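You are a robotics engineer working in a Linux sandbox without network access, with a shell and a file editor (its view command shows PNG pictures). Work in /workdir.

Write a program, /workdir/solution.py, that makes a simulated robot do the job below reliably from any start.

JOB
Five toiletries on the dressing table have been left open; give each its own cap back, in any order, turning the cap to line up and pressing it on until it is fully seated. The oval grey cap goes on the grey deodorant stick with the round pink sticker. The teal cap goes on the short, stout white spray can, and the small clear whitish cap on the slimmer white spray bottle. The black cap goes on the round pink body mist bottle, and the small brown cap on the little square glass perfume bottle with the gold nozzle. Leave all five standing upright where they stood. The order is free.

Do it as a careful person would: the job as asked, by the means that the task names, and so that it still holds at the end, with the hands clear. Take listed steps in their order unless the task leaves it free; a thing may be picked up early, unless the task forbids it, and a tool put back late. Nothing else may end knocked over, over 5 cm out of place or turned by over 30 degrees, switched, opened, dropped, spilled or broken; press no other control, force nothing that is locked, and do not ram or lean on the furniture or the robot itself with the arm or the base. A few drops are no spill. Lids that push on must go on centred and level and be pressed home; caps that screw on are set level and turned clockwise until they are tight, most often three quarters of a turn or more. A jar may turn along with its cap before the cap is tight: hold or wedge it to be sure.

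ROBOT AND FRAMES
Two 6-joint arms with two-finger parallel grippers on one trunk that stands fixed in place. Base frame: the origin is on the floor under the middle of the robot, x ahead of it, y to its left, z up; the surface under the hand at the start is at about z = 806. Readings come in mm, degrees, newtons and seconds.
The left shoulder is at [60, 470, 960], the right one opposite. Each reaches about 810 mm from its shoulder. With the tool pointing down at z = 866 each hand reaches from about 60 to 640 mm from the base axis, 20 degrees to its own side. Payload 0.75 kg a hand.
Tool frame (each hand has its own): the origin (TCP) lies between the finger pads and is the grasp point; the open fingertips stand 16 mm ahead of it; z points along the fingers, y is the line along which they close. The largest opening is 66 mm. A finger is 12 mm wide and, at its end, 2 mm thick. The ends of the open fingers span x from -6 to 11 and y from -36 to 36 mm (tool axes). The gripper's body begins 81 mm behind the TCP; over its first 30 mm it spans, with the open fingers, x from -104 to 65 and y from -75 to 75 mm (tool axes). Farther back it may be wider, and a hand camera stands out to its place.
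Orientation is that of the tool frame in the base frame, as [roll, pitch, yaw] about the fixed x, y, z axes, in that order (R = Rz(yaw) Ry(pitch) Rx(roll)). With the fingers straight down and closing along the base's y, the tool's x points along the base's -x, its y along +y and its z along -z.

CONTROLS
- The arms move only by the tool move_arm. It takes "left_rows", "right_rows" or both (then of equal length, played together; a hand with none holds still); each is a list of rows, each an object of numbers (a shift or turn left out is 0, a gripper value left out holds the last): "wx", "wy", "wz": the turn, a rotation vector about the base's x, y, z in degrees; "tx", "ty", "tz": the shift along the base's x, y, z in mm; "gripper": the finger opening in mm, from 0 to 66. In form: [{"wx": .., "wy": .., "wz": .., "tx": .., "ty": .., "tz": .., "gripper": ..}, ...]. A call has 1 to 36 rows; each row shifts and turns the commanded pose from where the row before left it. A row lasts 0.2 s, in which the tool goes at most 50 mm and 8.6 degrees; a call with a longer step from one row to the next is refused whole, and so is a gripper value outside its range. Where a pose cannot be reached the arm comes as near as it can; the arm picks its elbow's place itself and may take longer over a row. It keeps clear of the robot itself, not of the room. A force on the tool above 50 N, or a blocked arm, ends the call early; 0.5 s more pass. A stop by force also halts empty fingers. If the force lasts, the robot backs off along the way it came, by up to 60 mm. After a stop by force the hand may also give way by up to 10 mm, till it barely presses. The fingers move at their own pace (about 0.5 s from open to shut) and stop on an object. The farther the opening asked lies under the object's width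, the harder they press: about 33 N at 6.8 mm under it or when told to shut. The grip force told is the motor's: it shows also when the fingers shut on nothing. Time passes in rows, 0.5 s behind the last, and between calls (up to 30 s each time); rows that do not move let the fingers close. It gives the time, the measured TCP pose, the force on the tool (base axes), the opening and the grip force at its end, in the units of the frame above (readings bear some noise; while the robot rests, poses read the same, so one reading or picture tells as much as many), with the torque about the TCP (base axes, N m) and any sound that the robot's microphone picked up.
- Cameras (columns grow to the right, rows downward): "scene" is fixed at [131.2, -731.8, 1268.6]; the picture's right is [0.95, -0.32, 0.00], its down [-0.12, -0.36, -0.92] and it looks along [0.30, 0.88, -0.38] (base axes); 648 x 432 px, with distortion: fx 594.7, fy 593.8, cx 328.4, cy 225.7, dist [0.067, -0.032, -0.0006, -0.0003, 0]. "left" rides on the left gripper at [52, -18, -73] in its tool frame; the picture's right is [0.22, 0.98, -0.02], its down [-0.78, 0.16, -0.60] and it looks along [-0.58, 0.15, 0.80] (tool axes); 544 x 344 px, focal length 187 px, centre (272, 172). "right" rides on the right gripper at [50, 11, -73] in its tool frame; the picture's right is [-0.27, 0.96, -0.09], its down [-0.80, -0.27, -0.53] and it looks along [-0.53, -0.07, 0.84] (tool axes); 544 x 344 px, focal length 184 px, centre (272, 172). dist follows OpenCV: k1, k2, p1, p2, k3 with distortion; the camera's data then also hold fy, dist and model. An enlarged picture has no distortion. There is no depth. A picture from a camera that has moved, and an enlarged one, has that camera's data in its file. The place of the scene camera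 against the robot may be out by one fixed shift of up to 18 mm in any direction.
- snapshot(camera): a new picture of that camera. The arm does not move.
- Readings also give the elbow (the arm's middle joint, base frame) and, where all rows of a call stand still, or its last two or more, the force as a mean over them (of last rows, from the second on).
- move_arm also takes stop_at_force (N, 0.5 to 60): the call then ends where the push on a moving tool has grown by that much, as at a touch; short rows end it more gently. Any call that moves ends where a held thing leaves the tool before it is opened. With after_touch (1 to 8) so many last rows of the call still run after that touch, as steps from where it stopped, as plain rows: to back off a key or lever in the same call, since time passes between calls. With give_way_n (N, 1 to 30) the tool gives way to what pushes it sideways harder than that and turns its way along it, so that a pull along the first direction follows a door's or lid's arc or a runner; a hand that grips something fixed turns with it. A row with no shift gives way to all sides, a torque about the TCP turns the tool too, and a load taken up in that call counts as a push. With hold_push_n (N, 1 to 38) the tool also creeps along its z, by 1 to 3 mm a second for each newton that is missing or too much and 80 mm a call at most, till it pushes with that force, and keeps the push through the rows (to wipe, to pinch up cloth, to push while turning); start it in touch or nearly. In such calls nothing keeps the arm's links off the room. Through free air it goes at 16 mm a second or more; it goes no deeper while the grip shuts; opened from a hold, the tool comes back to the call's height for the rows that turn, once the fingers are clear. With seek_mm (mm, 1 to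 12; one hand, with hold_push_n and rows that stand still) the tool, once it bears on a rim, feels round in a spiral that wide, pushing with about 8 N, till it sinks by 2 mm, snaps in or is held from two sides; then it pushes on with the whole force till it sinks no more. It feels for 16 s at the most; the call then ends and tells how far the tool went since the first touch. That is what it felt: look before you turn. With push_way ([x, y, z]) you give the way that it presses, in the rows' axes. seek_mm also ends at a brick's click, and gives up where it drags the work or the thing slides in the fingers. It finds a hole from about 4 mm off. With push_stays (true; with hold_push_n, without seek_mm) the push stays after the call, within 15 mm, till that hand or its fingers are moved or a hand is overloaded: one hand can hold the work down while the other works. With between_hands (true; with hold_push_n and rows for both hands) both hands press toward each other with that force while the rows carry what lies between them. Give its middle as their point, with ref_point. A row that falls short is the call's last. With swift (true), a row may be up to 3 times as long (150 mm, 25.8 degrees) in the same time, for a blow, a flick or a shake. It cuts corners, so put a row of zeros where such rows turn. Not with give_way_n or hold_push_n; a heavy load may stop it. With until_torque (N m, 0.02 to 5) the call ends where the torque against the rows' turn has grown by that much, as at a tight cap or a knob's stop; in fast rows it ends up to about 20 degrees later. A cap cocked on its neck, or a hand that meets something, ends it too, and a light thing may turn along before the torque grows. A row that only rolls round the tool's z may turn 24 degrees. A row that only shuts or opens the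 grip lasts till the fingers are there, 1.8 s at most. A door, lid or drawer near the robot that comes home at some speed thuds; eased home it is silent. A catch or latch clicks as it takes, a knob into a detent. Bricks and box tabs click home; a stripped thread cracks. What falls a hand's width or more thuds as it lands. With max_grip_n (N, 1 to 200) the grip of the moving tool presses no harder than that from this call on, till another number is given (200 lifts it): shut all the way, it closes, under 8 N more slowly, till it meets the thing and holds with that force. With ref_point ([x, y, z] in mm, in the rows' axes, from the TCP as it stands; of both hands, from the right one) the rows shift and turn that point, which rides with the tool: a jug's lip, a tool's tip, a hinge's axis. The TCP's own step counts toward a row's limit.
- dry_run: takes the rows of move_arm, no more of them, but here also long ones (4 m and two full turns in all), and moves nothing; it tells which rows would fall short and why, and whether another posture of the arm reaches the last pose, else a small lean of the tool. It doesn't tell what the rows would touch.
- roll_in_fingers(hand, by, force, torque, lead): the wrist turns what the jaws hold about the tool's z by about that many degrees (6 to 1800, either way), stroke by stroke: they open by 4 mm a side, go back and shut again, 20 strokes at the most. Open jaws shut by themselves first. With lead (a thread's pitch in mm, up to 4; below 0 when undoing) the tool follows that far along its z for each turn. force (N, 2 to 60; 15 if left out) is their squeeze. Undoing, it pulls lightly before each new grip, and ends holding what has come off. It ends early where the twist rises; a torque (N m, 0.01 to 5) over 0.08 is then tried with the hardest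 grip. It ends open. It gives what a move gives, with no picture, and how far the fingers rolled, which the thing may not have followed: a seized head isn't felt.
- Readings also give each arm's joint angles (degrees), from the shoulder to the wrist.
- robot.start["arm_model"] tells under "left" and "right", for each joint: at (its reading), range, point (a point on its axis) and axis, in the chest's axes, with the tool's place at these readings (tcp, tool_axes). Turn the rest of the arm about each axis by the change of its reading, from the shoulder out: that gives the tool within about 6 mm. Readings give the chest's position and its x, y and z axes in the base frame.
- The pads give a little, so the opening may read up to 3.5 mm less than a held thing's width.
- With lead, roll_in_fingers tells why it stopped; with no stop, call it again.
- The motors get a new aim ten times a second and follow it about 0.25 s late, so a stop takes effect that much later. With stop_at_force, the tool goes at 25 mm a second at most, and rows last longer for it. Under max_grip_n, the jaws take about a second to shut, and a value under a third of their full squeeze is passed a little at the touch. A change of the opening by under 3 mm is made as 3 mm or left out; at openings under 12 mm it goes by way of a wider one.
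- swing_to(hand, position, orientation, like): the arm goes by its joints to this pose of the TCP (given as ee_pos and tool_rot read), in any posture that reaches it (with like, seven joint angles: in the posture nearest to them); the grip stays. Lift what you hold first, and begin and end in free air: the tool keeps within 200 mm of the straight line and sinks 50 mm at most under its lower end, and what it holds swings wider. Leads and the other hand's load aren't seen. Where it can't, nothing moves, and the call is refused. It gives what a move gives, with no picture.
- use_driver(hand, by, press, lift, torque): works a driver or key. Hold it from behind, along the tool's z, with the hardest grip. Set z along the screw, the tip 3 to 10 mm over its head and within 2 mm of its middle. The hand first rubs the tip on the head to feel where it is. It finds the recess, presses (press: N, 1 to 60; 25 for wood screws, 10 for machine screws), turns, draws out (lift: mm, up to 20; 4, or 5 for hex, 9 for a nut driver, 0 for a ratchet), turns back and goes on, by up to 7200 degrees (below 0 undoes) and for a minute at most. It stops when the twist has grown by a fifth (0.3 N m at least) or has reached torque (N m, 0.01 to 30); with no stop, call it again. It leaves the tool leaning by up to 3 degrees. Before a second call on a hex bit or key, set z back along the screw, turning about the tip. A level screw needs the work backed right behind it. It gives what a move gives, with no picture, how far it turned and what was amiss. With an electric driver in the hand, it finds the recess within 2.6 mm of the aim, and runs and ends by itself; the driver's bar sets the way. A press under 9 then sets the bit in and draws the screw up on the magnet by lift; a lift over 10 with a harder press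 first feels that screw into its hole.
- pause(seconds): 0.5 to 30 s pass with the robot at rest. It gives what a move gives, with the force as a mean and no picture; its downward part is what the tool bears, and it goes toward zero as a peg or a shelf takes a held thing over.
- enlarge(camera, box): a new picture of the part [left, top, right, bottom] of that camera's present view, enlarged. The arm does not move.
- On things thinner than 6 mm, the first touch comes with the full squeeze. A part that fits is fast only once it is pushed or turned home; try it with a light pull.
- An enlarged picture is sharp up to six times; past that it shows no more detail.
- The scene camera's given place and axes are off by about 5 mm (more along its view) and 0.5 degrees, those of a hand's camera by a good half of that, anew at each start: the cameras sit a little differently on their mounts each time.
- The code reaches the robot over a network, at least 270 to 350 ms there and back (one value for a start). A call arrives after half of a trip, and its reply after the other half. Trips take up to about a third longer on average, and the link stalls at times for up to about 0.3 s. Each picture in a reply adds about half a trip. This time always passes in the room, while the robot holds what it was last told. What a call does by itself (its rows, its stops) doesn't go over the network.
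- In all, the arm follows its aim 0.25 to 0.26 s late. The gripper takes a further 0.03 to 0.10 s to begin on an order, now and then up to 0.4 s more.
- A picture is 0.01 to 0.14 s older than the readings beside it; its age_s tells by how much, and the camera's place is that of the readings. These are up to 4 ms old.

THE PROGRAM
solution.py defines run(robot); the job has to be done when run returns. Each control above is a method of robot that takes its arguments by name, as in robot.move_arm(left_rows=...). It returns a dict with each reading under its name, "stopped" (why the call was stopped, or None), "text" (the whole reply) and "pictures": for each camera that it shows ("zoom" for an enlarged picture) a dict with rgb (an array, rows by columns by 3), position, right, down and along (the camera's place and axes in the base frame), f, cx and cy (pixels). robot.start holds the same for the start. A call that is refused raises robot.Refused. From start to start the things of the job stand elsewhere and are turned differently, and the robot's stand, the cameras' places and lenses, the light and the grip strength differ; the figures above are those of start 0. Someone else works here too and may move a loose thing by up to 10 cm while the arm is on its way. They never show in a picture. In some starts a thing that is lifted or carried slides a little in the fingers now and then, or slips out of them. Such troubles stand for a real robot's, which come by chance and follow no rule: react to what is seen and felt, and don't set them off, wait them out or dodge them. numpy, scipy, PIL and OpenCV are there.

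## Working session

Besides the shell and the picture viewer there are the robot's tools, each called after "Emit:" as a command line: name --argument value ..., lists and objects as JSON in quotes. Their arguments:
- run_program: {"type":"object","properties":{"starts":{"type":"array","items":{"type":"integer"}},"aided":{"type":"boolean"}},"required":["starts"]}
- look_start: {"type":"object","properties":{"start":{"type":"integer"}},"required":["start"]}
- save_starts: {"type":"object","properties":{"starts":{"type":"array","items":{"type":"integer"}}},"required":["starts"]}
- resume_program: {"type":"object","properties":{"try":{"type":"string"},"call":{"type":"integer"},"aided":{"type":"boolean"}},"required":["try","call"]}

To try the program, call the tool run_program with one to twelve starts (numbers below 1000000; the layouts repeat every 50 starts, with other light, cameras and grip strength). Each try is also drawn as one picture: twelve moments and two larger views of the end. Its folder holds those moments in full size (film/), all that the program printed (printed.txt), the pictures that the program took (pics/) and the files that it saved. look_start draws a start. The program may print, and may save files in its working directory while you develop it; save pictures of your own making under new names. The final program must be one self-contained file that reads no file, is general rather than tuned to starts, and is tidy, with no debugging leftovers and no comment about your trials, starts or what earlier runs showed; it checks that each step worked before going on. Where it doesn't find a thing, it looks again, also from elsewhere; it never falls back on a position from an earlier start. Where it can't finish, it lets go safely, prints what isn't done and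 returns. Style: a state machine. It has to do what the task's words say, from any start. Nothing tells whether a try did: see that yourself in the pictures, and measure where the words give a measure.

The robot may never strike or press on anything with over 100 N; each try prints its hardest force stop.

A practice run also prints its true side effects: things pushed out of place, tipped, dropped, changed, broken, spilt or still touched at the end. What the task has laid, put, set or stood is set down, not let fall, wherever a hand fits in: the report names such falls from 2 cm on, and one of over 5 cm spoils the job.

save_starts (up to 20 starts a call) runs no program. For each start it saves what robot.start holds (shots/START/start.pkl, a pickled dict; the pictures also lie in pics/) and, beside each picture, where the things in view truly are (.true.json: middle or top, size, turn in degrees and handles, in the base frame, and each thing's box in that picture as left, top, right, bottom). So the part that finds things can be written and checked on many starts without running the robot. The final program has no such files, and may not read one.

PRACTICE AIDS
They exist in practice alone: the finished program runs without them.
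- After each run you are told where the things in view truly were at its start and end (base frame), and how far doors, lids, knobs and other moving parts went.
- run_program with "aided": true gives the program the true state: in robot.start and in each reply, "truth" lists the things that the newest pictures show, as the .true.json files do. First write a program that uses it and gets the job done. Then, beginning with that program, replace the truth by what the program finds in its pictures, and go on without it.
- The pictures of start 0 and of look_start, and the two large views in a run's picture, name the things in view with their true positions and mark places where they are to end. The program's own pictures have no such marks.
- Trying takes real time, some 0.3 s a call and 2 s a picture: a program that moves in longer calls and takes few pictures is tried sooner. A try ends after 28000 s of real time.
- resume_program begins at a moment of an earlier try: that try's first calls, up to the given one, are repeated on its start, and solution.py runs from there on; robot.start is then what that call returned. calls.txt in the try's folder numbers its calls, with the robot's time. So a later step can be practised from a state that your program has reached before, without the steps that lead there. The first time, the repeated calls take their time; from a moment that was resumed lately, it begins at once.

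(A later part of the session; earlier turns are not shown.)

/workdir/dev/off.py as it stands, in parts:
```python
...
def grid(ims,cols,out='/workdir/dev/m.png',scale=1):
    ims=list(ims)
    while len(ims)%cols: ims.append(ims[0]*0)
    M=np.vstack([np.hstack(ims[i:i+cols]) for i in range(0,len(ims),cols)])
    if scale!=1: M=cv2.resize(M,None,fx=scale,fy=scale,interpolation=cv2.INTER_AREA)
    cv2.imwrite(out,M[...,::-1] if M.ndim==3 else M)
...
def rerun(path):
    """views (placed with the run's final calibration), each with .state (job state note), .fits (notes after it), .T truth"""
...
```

```bash
cd /workdir/dev; cat p6_job.py
```

```text
# ------------------------------------------------------------------- the job

# Poses to look from, for the left hand (the right one's are mirrored): x, y, heading, lean.
HIGH_POSES = [(400, 270, 0, 0), (390, 200, -45, 0), (370, 130, -10, -10), (340, 60, -20, 25),
              (300, 130, 10, 10), (330, 190, 45, 5), (290, 220, 0, 25), (310, 290, -50, 20)]
LOW_POSES = [(270, 310, -55, 10), (310, 250, -80, 0), (400, 300, -75, 0), (400, 140, -55, 0), (350, 190, -30, -10),
             (310, 20, -30, 0), (400, 80, 20, -5), (400, 260, 45, -10), (310, 310, 0, 0)]
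PARK = {"left": (280, 420), "right": (270, -320)}
PARK_HEIGHT, LOOK_HEIGHT, CARRY_HEIGHT = 240, 200, 180  # of the tool over the table
PLAIN = 0.4  # the share of its outline that a thing must show to count as seen


class Job:
    """A state machine: each state is a method that returns the next one."""

    def __init__(self, robot):
        self.arms = [Arm(robot, "left"), Arm(robot, "right")]
        self.table = self.room = self.cap = self.bottle = self.held = None
        self.views, self.things, self.done, self.tries = [], {}, set(), Counter()

    # Looking and moving about.

    def look_from(self, arm, height, x, y, heading, lean):
        sign = np.sign(SHOULDER[arm.side][1])
        pos, rot = np.array([x, sign * y, height]), attitude(sign * heading, lean)
        for _ in range(40):
            if arm.reaches(pos, rot) and arm.joints_for(pos, rot)[2] > np.radians(40):
                arm.travel(pos, rot)
                return [arm.look()]
            pos[:2] += 5 * unit(SHOULDER[arm.side][:2] - pos[:2])
        return []

    def park(self, arm):
        pos = np.r_[PARK[arm.side], self.table + PARK_HEIGHT]
        if np.linalg.norm(arm.pose()[0] - pos) > 30:
            arm.travel(pos, attitude(bearing(arm, pos), 0), OPEN)

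    def rise(self):
        pos, rot = self.arm.pose()
        if pos[2] < self.table + CARRY_HEIGHT - 10:
            self.arm.move(np.r_[pos[:2], self.table + CARRY_HEIGHT], rot)

    def columns(self, *but):
        """What stands in the way, as upright columns; of a tall thing the bare top may have gone unseen."""
        tops = np.where(self.room[:, 2] > self.table + 120, np.maximum(self.room[:, 2], self.table + 265),
                        self.room[:, 2] + 25)
        known = [[*thing.top, thing.size[0] / 2] for thing in self.things.values() if thing not in but]
        return np.vstack([np.c_[self.room[:, :2], tops, np.full(len(tops), 5)], *known])

    def spot(self, thing, views):
        """Take a close picture of a thing, make sure that it is still there, and fit it to that and the views."""
        if np.abs(self.arm.in_picture(thing.top - 30 * UP) - 0.5).max() > 0.49:
            return
        view = self.arm.zoom(thing, self.carried()) if self.held else self.arm.zoom(thing)
        if self.held:
            self.check_hold(view)
        yaw = 8 * (thing.name in YAWS)
        shown = thing.changed()
        if shown.fit([view], leeway(4, 2, yaw, 0, 0.02), (6, 4, 2.5, 1.5, 0.8)) < PLAIN:
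            raise Trouble(f"the {thing.name} is not where it was")
        views.append(view)
        thing.state[:4] = shown.state[:4]
        thing.fit(views, leeway(4, 4, yaw, 0, thing.doubt), spacing=1.0)

    def look_round(self, thing, back, lean):
        """Measure a thing from three sides."""
        views = []
        for sway, far in ((-40, 1), (0, 1.7), (40, 1)):
            heading = bearing(self.arm, thing.foot) / 2 + sway
            pos = np.r_[thing.foot[:2], self.table + CARRY_HEIGHT] - back * far * turn(2, np.radians(heading))[:, 0]
            pos, rot = np.maximum(pos, [260, -330, 0]), attitude(heading, lean * far)
            for _ in range(20):
                if self.arm.reaches(pos, rot) and clearance(pos, rot, OPEN, self.columns()) > 25:
                    self.arm.travel(pos, rot, OPEN)
                    self.spot(thing, views)
                    break
                pos[:2] += 5 * unit(SHOULDER[self.arm.side][:2] - pos[:2])

    def carried(self):
        """The cap, put where the hand now holds it."""
        pos, rot = self.arm.pose()
        self.cap.put(pos + rot @ self.held[0], rot @ self.held[1])
        return self.cap

    def note_hold(self):
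        pos, rot = self.arm.pose()
        self.held = rot.T @ (self.cap.foot - pos), rot.T @ self.cap.rot

    def check_hold(self, view):
        """See how the cap sits in the fingers; it may have slid."""
        yaw = self.cap.name in YAWS
        kept, slid = self.cap.changed(), self.cap.changed()
        as_kept = kept.fit([view], leeway(0.15, 0.15, 0.5 * yaw, 0.2), (2.5, 1.5, 0.8, 0.5), 1.0)
        as_slid = slid.fit([view], leeway(4, 4, 5 * yaw, 8), (8, 6, 4, 2.5, 1.5, 0.8, 0.5), 1.0)
        if max(as_kept, as_slid) < PLAIN or self.arm.width < self.cap.size[1] / 2:
            raise Trouble(f"the {self.cap.name} is not held properly")
        self.cap.state = (slid if as_slid > as_kept + 0.1 else kept).state
        self.note_hold()
        view.cover = ConvexHull(self.cap.changed([0, 0, -0.5, 0, 0, 0, 0.05, 0.03]).corners).equations

    def over_seat(self, height):
        """The tool pose that holds the cap level, lined up, and with its rim that far over its seat."""
        cap = self.carried()
        rot = from_rotvec([-cap.state[4], -cap.state[5], 0]) @ self.arm.pose()[1]
        if cap.name in YAWS:
            rot = turn(2, (self.bottle.state[3] - cap.state[3] + np.pi / 2) % np.pi - np.pi / 2) @ rot
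        else:
            rot = turn(2, np.radians(self.headings[1]) - np.arctan2(-rot[0, 1], rot[1, 1])) @ rot
        return self.seat + height * UP - rot @ self.held[0], rot

    @property
    def seat(self):
        return self.bottle.world(SEATS[self.bottle.name] * UP)

    @property
    def gape(self):
        return self.cap.size[1] + 18

    def snapped(self):
        return self.arm.sounds.rfind("snap") > self.arm.sounds.rfind("pop")

    # The states.

    def survey(self):
        """Look round from high up to calibrate the arms and find the table top."""
        height = min(arm.pose()[0][2] for arm in self.arms)
        for poses in ([(320, 290, 0, 10)], HIGH_POSES):
            for arm in self.arms:
                for pose in poses:
                    self.views += self.look_from(arm, height, *pose)
        calibrate(self.arms, self.views)
        self.table = table_height(self.views)
        return self.scan

    def scan(self):
        """Look over the whole table and find the bottles and caps."""
        views = []
        for arm in self.arms:
            for pose in LOW_POSES:
                views += self.look_from(arm, self.table + LOOK_HEIGHT, *pose)
        if self.room is None:
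            views += self.views
            self.room = calibrate(self.arms, views)
        self.things = find_things(views, self.table)
        self.table = np.median([thing.foot[2] for thing in self.things.values()])
        self.room = obstacles(self.room, self.table, self.things.values())
        return self.choose

    def choose(self):
        """Choose a cap, the arm for it, and how the hand takes it and sets it on."""
        open_caps = [name for name, bottle in PAIRS.items() if name not in self.done and self.tries[name] < 1]
        if not open_caps:
            return self.finish
        name = min(open_caps, key=self.tries.__getitem__)
        self.tries[name] += 1
        cap, bottle = self.cap, self.bottle = self.things[name], self.things[PAIRS[name]]
        top, plans = self.table + CARRY_HEIGHT, []
        yaws = [np.degrees(thing.state[3]) if name in YAWS else None for thing in (cap, bottle)]
        for k, arm in enumerate(self.arms):
            for lean in range(5, 51, 5):
                take = best_heading(arm, pinch_point(cap), top, lean, self.gape, self.columns(cap), yaws[0], 0.3)
                give = best_heading(arm, self.seat + 19 * UP, top, lean, self.gape, self.columns(cap, bottle), yaws[1])
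                plans.append((take[0] + give[0] + ((lean - 15) / 25) ** 2, k, lean, (take[1], give[1])))
        cost, k, self.lean, self.headings = min(plans)
        if cost == np.inf:
            raise Trouble(f"neither arm reaches both the {name} and its bottle")
        self.arm = self.arms[k]
        self.park(self.arms[1 - k])
        return self.measure

    def measure(self):
        """Measure the bottle and its cap, which is made to the same scale."""
        self.bottle.doubt = 0.03
        self.look_round(self.bottle, 110, 20)
        self.cap.state[6:] = self.bottle.state[6:]
        self.cap.doubt, self.bottle.doubt = 0.004, 0.002
        self.look_round(self.cap, 65, 10)
        return self.pick

    def pick(self):
        arm, cap, views = self.arm, self.cap, []
        heading = self.headings[0]
        for height in (CARRY_HEIGHT - 25, 45, 12, 0):
            if cap.name in YAWS:
                heading += (np.degrees(cap.state[3]) - heading + 90) % 180 - 90
            rot = attitude(heading, self.lean)
            pos = pinch_point(cap) + height * UP - rot @ PINCH
            if views:
                arm.move(pos, rot, pace=5 + height / 3)
            else:
                arm.travel(pos, rot, self.gape)
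            self.spot(cap, views)
        self.home = arm.pose()
        self.note_hold()
        arm.grip(0)
        self.held[0][1] *= 0.5
        self.carried().fit([arm.zoom(cap)], leeway(1.0, 0.1, 3 * (cap.name in YAWS)), spacing=1.0)
        self.note_hold()
        self.rise()
        return self.carry

    def carry(self):
        """Bring the cap over its bottle and line it up, by pictures that show both."""
        arm, views = self.arm, []
        rot = attitude(self.headings[1], self.lean)
        arm.travel(np.r_[(self.seat - rot @ self.held[0])[:2], self.table + CARRY_HEIGHT], rot)
        self.spot(self.bottle, views)
        nozzle = self.bottle.top[2] - self.seat[2]
        for gap in (36, 18):
            arm.move(*self.over_seat(nozzle + gap), pace=gap / 3)
            self.spot(self.bottle, views)
        arm.lower(self.held[0], self.seat + (nozzle + 8) * UP)
        self.spot(self.bottle, views)
        return self.set_on

    def set_on(self):
        """Lower the cap until it rests, and let go."""
        arm = self.arm
        arm.sounds = ""
        rot = arm.pose()[1]
        arm.lower(self.held[0], self.seat + 1.5 * UP)
        self.rested = self.carried().foot[2] - self.seat[2]
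        arm.grip(self.gape)
        self.held = None
        arm.move(arm.pose()[0] + 45 * UP, rot, pace=8)
        return self.press

    def press(self):
        """Press on the middle of the cap with the shut fingertips until it snaps home."""
        arm, cap = self.arm, self.cap
        cap.put(self.seat, turn(2, self.bottle.state[3]))
        shown = cap.fit([arm.zoom(cap, self.bottle)], leeway(1, 3, 0, 2), spacing=1.0)
        if not self.snapped():
            rot = attitude(self.headings[1], self.lean)
            pos = self.seat + cap.size[2] * UP - rot @ TIP
            arm.move(pos + 50 * UP, rot)
            arm.move(pos + 14 * UP, rot, pace=6, grip=0)
            if arm.lower(TIP, pos + rot @ TIP - 8 * UP):
                raise Trouble(f"the {cap.name} is not on its bottle")
            for push in range(3, 42, 3):
                if self.snapped() or np.linalg.norm(arm.force) > 45:
                    break
                arm.bear_down(pos, rot, push)
            arm.relax()
        self.rise()
        if self.snapped():
            self.done.add(cap.name)
        return self.choose

    def recover(self):
        if self.held:
            self.arm.grip(self.gape)
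            self.held = None
        self.rise()
        return self.choose

    def finish(self):
        for arm in self.arms:
            self.park(arm)
        for name, bottle in PAIRS.items():
            if name not in self.done:
                print(f"Not done: the {name} is not seated on the {bottle}.")


def run(robot):
    job = Job(robot)
    state = job.survey
    while state:
        try:
            state = state()
        except Trouble as trouble:
            print(f"Trouble: {trouble}.")
            state = job.recover
```

```bash
cd /workdir/dev; cat wrap.py off.py rel.py build.py; cat ../solution.py
```

```text
"""dev wrapper: logs, traces; optional truth instead of search"""
import sys,time,traceback; sys.path.insert(0,'/workdir/dev')
import numpy as np, sol
from rec import Rec
from sol import *
from off import TN,true_thing
np.set_printoptions(precision=2,suppress=True,linewidth=200)
def run(robot,cheat=False,stop=None):
    r=Rec(robot);real=sys.stdout;sys.stdout=open('out.txt','w',1);T={};J=[]
    dump=r.dump
    def dump2(name,kw,rep):
        dump(name,kw,rep)
        for t in rep.get('truth',[]):
            o=T.get(t['name']);T[t['name']]=t
            if o and 'tilt' in t and 'tilt' in o and 'button' not in t['name'] and 'plug' not in t['name'] and not(J and J[0].held and TN[J[0].cap.name]==t['name']) and (np.abs(np.subtract(o['centre'],t['centre'])).max()>2 or abs(o['tilt']-t['tilt'])>3): print(f'   #{r.n} TRUTH {t["name"]} {o["centre"]}->{t["centre"]} tilt {t["tilt"]}')
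        if rep.get('heard'): print(f'   #{r.n} HEARD',rep['heard'])
    r.dump=dump2
    for t in robot.start.get('truth',[]): T[t['name']]=t
    if cheat:
        def ft(views,table,*a):
            out={}
            for n in TN:
                th=out[n]=true_thing(T,n);th.state[2]=table;sh=th.fit(best_views(th,views,8),leeway(5,3,10*(n in YAWS),0,0.02))
            return out
        sol.find_things=ft
    fit=Thing.fit
    def fit2(self,views,*a,**k):
        b=self.state.copy();sh=fit(self,views,*a,**k);who=sys._getframe(1).f_code.co_name
        if views and views[-1].focal>230:
            print(f'   #{r.n} {who} {self.name} n{len(views)} {sh:.2f} d{(self.state-b)[:3]} ang{np.degrees(self.state[3:6])} sc{self.state[6:]*100}')
            r.note(fit=who,name=self.name,state=self.state.copy(),share=sh,n=len(views))
        return sh
    Thing.fit=fit2
    edge,nudge=Arm.bear_down,Arm.nudge
    def edge2(self,pos,rot,push):
        edge(self,pos,rot,push);print(f'   #{r.n} bear {push} e{self.pose()[0]-pos} F{self.force}')
    def nudge2(self,sh):
        nudge(self,sh);l=sys._getframe(1).f_locals
        if 'place' in l: print(f'   #{r.n} nudge e{self.where(l["point"])-l["place"]} F{self.force}')
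    Arm.bear_down,Arm.nudge=edge2,nudge2
    def traced(n):
        f=getattr(Job,n)
        def g(self):
            J[:]=[self]
            print(f'#{r.n} {n.upper()} cpu{time.process_time():.0f}',*([self.cap.name,self.arm.side,self.lean,np.array(self.headings),np.degrees(self.arm.q),self.held[0] if self.held else '',self.arm.width] if hasattr(self,'lean') else []))
            r.note(state=n,errors=[a.errors for a in self.arms],table=self.table,things={k:t.state.copy() for k,t in self.things.items()},held=self.held,cap=self.cap and self.cap.name,room=self.room)
            if n==stop: return None
            if n=='press': print(' RESTED',self.cap.name,round(getattr(self,'rested',0),1),self.arm.sounds)
            return f(self)
        g.__name__=n;setattr(Job,n,g)
    names=list(vars(Job));[traced(n) for n in names[names.index('survey'):names.index('finish')+1]]
    grip=Arm.grip
    def grip2(self,w,*a):
        if w>0 and J and J[0].held: r.note(rest=1,cap=J[0].carried().state.copy());self.zoom(J[0].cap,J[0].bottle)
        return grip(self,w,*a)
    if cheat: Arm.grip=grip2
    try: sol.run(r)
    except Exception: print(traceback.format_exc());print('CRASH',file=real)
    print('done',len(J[0].done),dict(J[0].tries) if sum(J[0].tries.values())>5 else '',file=real)
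import sys,time,pickle,os; sys.path.insert(0,'/workdir/dev')
from rec import load
from sol import *
np.set_printoptions(precision=2,suppress=True,linewidth=200)
class Fake:
    def __init__(s,start): s.start=start
def replay(path):
    L=load(path);rb=Fake(L[0][2]);arms={s:Arm(rb,s) for s in ('left','right')};V=[];T={}
    for i,(n,kw,r) in enumerate(L):
        for t in r.get('truth',[]): T.setdefault(t['name'],t)
        if 'left_ee_pos' in r:
            for a in arms.values(): a.note(r)
        if n in('snapshot','enlarge') and kw['camera']!='scene':
            V.append(View(arms[kw['camera']],list(r['pictures'].values())[0]));V[-1].i=i;V[-1].kind=n
    return list(arms.values()),V,T,L
def grid(ims,cols,out='/workdir/dev/m.png',scale=1):
    ims=list(ims)
    while len(ims)%cols: ims.append(ims[0]*0)
    M=np.vstack([np.hstack(ims[i:i+cols]) for i in range(0,len(ims),cols)])
    if scale!=1: M=cv2.resize(M,None,fx=scale,fy=scale,interpolation=cv2.INTER_AREA)
    cv2.imwrite(out,M[...,::-1] if M.ndim==3 else M)
def survey(s,run='009'):
    arms,V,T,L=replay(f'/workdir/runs/{run}_start{s}')
    E,P=pickle.load(open(f'/workdir/runs/009_start{s}/cal.pkl','rb'))
    for a,e in zip(arms,E): a.errors=e
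    for v in V: v.place()
    return arms,V,T,P
NAMES=['square perfume bottle','pink body mist','small face mist','dry shampoo can','deodorant stick']
TN=dict(zip(['perfume bottle','body mist','spray bottle','spray can','deodorant stick','brown cap','black cap','clear cap','teal cap','oval cap'],NAMES+[n+' cap' for n in NAMES]))
def true_thing(T,name):
    t=T[TN[name]];th=Thing(name,[*t['centre'][:2],t['foot_top_z'][0],np.radians(t['yaw']),0,0,0,0])
    h=th.parts[1][:,2].max() if name in list(TN)[:4] else th.size[2]
    th.state[6:]=np.log([t['size'][0]/th.size[0],t['size'][2]/h]);return th
def draw(v,th,im=None,col=(255,255,0),sp=1.5):
    im=v.rgb.copy() if im is None else im
    p,n=th.outline(v,sp);w=th.world(p)
    for u,s in zip(v.project(w),v.sees(w)):
        if 0<=u[0]<im.shape[1]-1 and 0<=u[1]<im.shape[0]-1: im[int(round(u[1])),int(round(u[0]))]=col if s else (255,0,0)
    return im
def crop(v,th,S=300,sp=1.5):
    px=v.project(th.world(np.vstack(th.parts)));c=(px.min(0)+px.max(0))/2;k=S/(np.ptp(px,axis=0).max()*1.2);o=c-S/2/k
    im=cv2.warpAffine(v.rgb,np.array([[k,0,-k*o[0]],[0,k,-k*o[1]]]),(S,S),flags=cv2.INTER_CUBIC)
    p,n=th.outline(v,sp);w=th.world(p)
    for u,s in zip((v.project(w)-o)*k,v.sees(w)): cv2.circle(im,tuple(int(t*16) for t in u),12,(255,255,0) if s else (255,0,0),-1,cv2.LINE_AA,4)
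    return im
import glob
def rerun(path):
    """views (placed with the run's final calibration), each with .state (job state note), .fits (notes after it), .T truth"""
    L=load(path if '/' in path else '/workdir/runs/'+path);rb=Fake(L[0][2]);arms={s:Arm(rb,s) for s in ('left','right')};V=[];T={};n=-1;st=None
    for name,kw,r in L:
        if name=='note':
            if 'errors' in kw: st=kw
            elif V: V[-1].fits.append(kw)
            continue
        n+=1
        for t in r.get('truth',[]): T[t['name']]=t
        if 'left_ee_pos' in r:
            for a in arms.values(): a.note(r)
        if name in('snapshot','enlarge') and kw['camera']!='scene':
            v=View(arms[kw['camera']],list(r['pictures'].values())[0]);v.i,v.kind,v.st,v.fits,v.T=n,name,st,[],dict(T);V.append(v)
    for a,e in zip(arms.values(),st['errors']): a.errors=e
    for v in V: v.place()
    return V
def lastfit(v,name,who=None):
    f=[k for k in v.fits if k.get('name')==name and who in (None,k['fit'])]
    return Thing(name,f[0 if who=='check_hold' else -1]['state']) if f else None
from off import *
for p in sorted(sum((glob.glob(f'/workdir/runs/{a}*') for a in sys.argv[1:]),[])):
    V=rerun(p)
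    for c,b in PAIRS.items():
        W=[v for v in V if v.st['state']=='carry' and v.st['cap']==c and lastfit(v,b)]
        if not W: continue
        B=lastfit(W[-1],b);R=turn(2,np.arctan2(-W[-1].tool[1][0,1],W[-1].tool[1][1,1]));tb=true_thing(W[-1].T,b)
        ec=np.mean([lastfit(v,c,'check_hold').world(UP*SHAPES[c][-1][:,2].max()/2)-v.T[TN[c]]['centre'] for v in W[-3:]],0)
        eb=B.world(UP*SEATS[b])-tb.world(UP*SEATS[b]);C=lastfit(W[-1],c,'check_hold')
        print(p[-11:],c[:5],'cap',ec@R,'bot',eb@R,'rel',(ec-eb)@R,'sc',C.state[6:]*100,B.state[6:]*100,tb.state[6:]*100,'tilt',W[-1].T[TN[c]]['tilt'])
import glob,ast,builtins,re
src=''.join(open(f).read() for f in sorted(glob.glob('/workdir/dev/p[0-9]_*.py'))).rstrip()+'\n'
open('/workdir/dev/sol.py','w').write(src)
import symtable
t=ast.parse(src)
defs={n.name for n in ast.walk(t) if isinstance(n,(ast.FunctionDef,ast.ClassDef))}
attrs=defs|{n.attr for n in ast.walk(t) if isinstance(n,ast.Attribute) and isinstance(n.ctx,ast.Store)}|{'ERROR_SIZES'}
for n in ast.walk(t):
    if isinstance(n,ast.Attribute) and re.search(r'(^|\.)(self|arm|cap|bottle|thing|view|job|shown|other)$',ast.unparse(n.value)) and n.attr not in attrs: print('ATTR?',n.lineno,ast.unparse(n))
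top=symtable.symtable(src,'s','exec');G={s.get_name() for s in top.get_symbols() if s.is_assigned() or s.is_imported() or s.is_namespace()}|set(dir(builtins))
def walk(s):
    for y in s.get_symbols():
        if y.is_global() and y.get_name() not in G: print('NAME?',s.get_name(),y.get_name())
    for c in s.get_children(): walk(c)
walk(top)
for d in (G-set(dir(builtins)))|defs:
    if len(re.findall(r'\b'+d+r'\b',src))<2 and d!='run': print('unused',d)
for i,l in enumerate(src.split('\n')):
    if len(l)>120: print('long',i+1)
import sys; sys.path.insert(0,'/workdir/dev')
import wrap
def run(robot): wrap.run(robot,cheat=True)
```

```bash
cd /workdir/dev; cat t13.py; cat rec.py; cat refine.py; ls ../runs | tail -30; python3 -c "
from off import *
V=rerun('019_start0')
grid([v.rgb for v in V[:36:3]],3)
"
```

```text
from off import *
for s in map(int,sys.argv[1:]):
    arms,V,T,P=survey(s);t0=time.time();z=table_height(V[:18]);print('start',s,z-T[NAMES[1]]['foot_top_z'][0],time.time()-t0)
    for name in SHAPES:
        t0=time.time();C=likely_places(name,np.r_[0,0,z,np.zeros(5)],V,TABLE_AREA,8);t1=time.time()-t0;R=[]
        for k,th in enumerate(C):
            vs=best_views(th,V,8);sh=th.fit(vs,leeway(5,3,30 if name in YAWS else 0,0,0.04))
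            d,n=min((np.linalg.norm(np.array(t['centre'][:2])-th.foot[:2]),n) for n,t in T.items() if 'centre' in t and 'button' not in n)
            R.append((sh,k,n==TN[name] and d<8,n[:22] if d<15 else '-',th.state[6:],tint(th,vs)))
        R.sort(key=lambda r:-r[0]);tr=[r for r in R if r[2]];fa=[r for r in R if not r[2]]
        print(f'{name:16s} {t1:.1f}s',*[f'{r[0]:.2f} #{r[1]} {r[4]} {r[5]}' for r in tr[:1]],'|',*[f'{r[0]:.2f} {r[3]} {r[4]}' for r in fa[:2]])
import pickle, numpy as np, cv2, os
class Rec:
    """Wraps the robot, logs every call."""
    def __init__(s,robot):
        s.r=robot; s.start=robot.start; s.Refused=robot.Refused
        s.f=open('log.pkl','wb'); s.n=0
        s.dump('start',{},robot.start); s.truth=robot.start.get('truth')
    def dump(s,name,kw,r):
        r=dict(r); ps={}
        for c,p in r.get('pictures',{}).items():
            p=dict(p); p['png']=cv2.imencode('.png',p.pop('rgb'))[1]; ps[c]=p
        r['pictures']=ps
        pickle.dump((name,kw,r),s.f); s.f.flush()
    def note(s,**kw):
        pickle.dump(('note',kw,{}),s.f); s.f.flush()
    def __getattr__(s,name):
        fn=getattr(s.r,name)
        def call(**kw):
            r=fn(**kw); s.n+=1; s.dump(name,kw,r)
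            if 'truth' in r: s.truth=r['truth']
            return r
        return call
def load(path):
    out=[]
    with open(os.path.join(path,'log.pkl'),'rb') as f:
        while True:
            try: e=pickle.load(f)
            except EOFError: break
            for p in e[2].get('pictures',{}).values():
                p['rgb']=cv2.imdecode(p.pop('png'),1)
            out.append(e)
    return out
from off import *
import re,sol
def specs():
    src=open('/workdir/dev/p3_things.py').read();a=src.index('SHAPES = {');b=src.index('\n}\n',a)
    return eval(src[a+9:b+2],{'loft':lambda *r,squareness=2.0:(list(r),squareness)})
class Wide(Thing):
    def world(s,p): return Thing.world(s,p[...,:3])
    def changed(s,by=0.): return Wide(s.name,s.state+by,s.parts)
def build(spec,x):
    k=0;out=[]
    for rings,q in spec:
        rr=[]
        for r in rings: rr.append(tuple(x[k:k+len(r)]));k+=len(r)
        out.append((rr,q))
    return out
mk=lambda sp:[loft(*r,squareness=q) for r,q in sp]
def refine(names,SP,data,prior=.5,reaches=(1.5,1.5,1,1,.7,.7,.5,.5,.5)):
    """data: list of instances; each = list of (views,state) per name; scales (and foot z, loosely) shared"""
    X0=[np.array([v for rings,q in SP[n] for r in rings for v in r],float) for n in names];X=[x.copy() for x in X0];KO=np.cumsum([0]+[len(x) for x in X]);K=KO[-1]
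    lee=leeway(5,5,10,0,.05);TH=[[Wide(n,s0,[0]) for n,(vs,s0) in zip(names,inst)] for inst in data];SH=[[np.zeros((len(vs),2)) for vs,s0 in inst] for inst in data]
    for reach in reaches:
        P=[]
        for n,x in zip(names,X):
            base=mk(build(SP[n],x));D=[mk(build(SP[n],x+e)) for e in np.eye(len(x))];P.append([np.hstack([b]+[d[i]-b for d in D]) for i,b in enumerate(base)])
        AA=np.eye(K);gg=(np.concatenate(X)-np.concatenate(X0))/prior;sc=[[] for n in names];keep=[]
        for inst,ths,shs in zip(data,TH,SH):
            N=K+sum(8+2*len(vs) for vs,s0 in inst);A=np.zeros((N,N));g=np.zeros(N);o=K;OS=[]
            for m,(t,(vs,s0),sh) in enumerate(zip(ths,inst,shs)):
                t.parts=P[m];n_=8+2*len(vs);A[o:o+n_,o:o+n_]+=np.eye(n_);g[o:o+n_]+=np.r_[(t.state-s0)/lee,sh.ravel()/.6];OS.append(o)
                for j,v in enumerate(vs):
                    p,n,e,pl=t.edges(v,sh[j],reach,1.0);scale=v.scale_at(t.top);sl=.5+.4*reach*scale
                    if not len(p): continue
                    f=lambda P_,t:np.sum((v.project(t.world(P_))+sh[j]*scale-e)*n,1)/sl
                    off=f(p,t);J=np.zeros((len(p),N))
                    for k in range(len(X[m])): J[:,KO[m]+k]=(f(p[:,:3]+1e-3*p[:,3+3*k:6+3*k],t)-off)*1e3*prior
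                    for k in (0,1,2,3,6,7): J[:,o+k]=(f(p,t.changed(np.eye(8)[k]*lee*1e-3))-off)*1e3
                    J[:,o+8+2*j:o+10+2*j]=n*scale/sl*.6
                    w=.3*pl/(1+off**2)**1.5;A+=J.T*w@J;g+=J.T@(w*off);sc[m]+=list(pl*np.exp(-off**2/2))
                o+=n_
            if len(ths)==2:
                for k,sg in ((6,.001),(7,.001),(2,1.)):
                    J=np.zeros(N);J[OS[0]+k]=lee[k]/sg;J[OS[1]+k]=-lee[k]/sg;A+=np.outer(J,J);g+=J*(ths[0].state[k]-ths[1].state[k])/sg
            B=np.linalg.solve(A[K:,K:],np.c_[A[K:,:K],g[K:]]);AA+=A[:K,:K]-A[:K,K:]@B[:,:K];gg+=g[:K]-A[:K,K:]@B[:,K];keep.append((B,OS))
        d=-np.linalg.solve(AA,gg)
        for m in range(len(X)): X[m]+=d[KO[m]:KO[m+1]]*prior
        for (B,OS),ths,shs in zip(keep,TH,SH):
            e=-B[:,K]-B[:,:K]@d
            for o,t,sh in zip(OS,ths,shs): t.state+=e[o-K:o-K+8]*lee;sh+=.6*e[o-K+8:o-K+8+sh.size].reshape(-1,2)
    return [build(SP[n],x.round(2).tolist()) for n,x in zip(names,X)],[np.mean(s) for s in sc],TH,SH
def gather(runs,c,SP):
    b=PAIRS[c];data=[];TT=[]
    for V in runs:
        inst=[]
        for n in (c,b):
            vs=[v for v in V if v.st['cap']==c and v.st['state'] in('measure','pick') and any(f.get('name')==n for f in v.fits) and v.width>35+8*(c[0] in'to' or c[1]=='l' and c[0]=='b')][:7]
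            if len(vs)<2: break
            if n==c: th=lastfit(vs[-1],n);d=th.foot-true_thing(vs[-1].T,n).foot;sc=th.state[6:]
            else: th=true_thing(vs[-1].T,n);th.state[:3]+=d;th.state[6:]=sc
            th.parts=mk(SP[n]);th.fit(vs,leeway(3,2,3*(n in YAWS),0,.005),(2,1.5,1));inst.append((vs,th.state.copy()))
        else: data.append(inst);TT.append(vs[-1].T)
    return data,TT
if __name__=='__main__':
    SP=specs();runs=[rerun(p) for a in sys.argv[2:] for p in sorted(glob.glob(f'/workdir/runs/{a}*'))]
    for c in [c for c in PAIRS if c[:3] in sys.argv[1]]:
        data,TT=gather(runs,c,SP);sp,sc,TH,SH=refine([c,PAIRS[c]],SP,data)
        print(c,len(data),np.round(sc,2),'shift rms',np.sqrt(np.mean(np.vstack([s for shs in SH for s in shs])**2)).round(2))
        for n,s in zip((c,PAIRS[c]),sp): print(f'    "{n}": ['+', '.join('loft('+', '.join(map(str,r))+(f', squareness={q}' if q!=2 else '')+')' for r,q in s)+'],')
        print('  dz',np.array([t[0].state[2]-t[1].state[2] for t in TH]),'true size/scale',np.mean([[np.array(T[TN[t.name]]['size'])/np.exp(t.state[[6,6,7]]) for t in ths] for ths,T in zip(TH,TT)],0).ravel())
        grid([crop(inst[m][0][k],Thing(ths[m].name,ths[m].state+np.r_[inst[m][0][k].rot[:,:2]@shs[m][k],np.zeros(5)],mk(sp[m])),400,1) for inst,ths,shs in list(zip(data,TH,SH))[:4] for m,k in ((0,-1),(1,0),(1,1))],4,f'/workdir/dev/m_{c[:3]}.png')
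007_start5
008_start4
009_start11
009_start2
009_start20
009_start25
009_start4
009_start9
010_start2
011_start4
012_start4
013_start0
014_start11
014_start2
014_start4
015_start2
015_start20
015_start25
016_start11
016_start4
017_start4
018_start4
019_start0
019_start1
019_start11
019_start20
019_start25
019_start3
019_start7
019_start9
```

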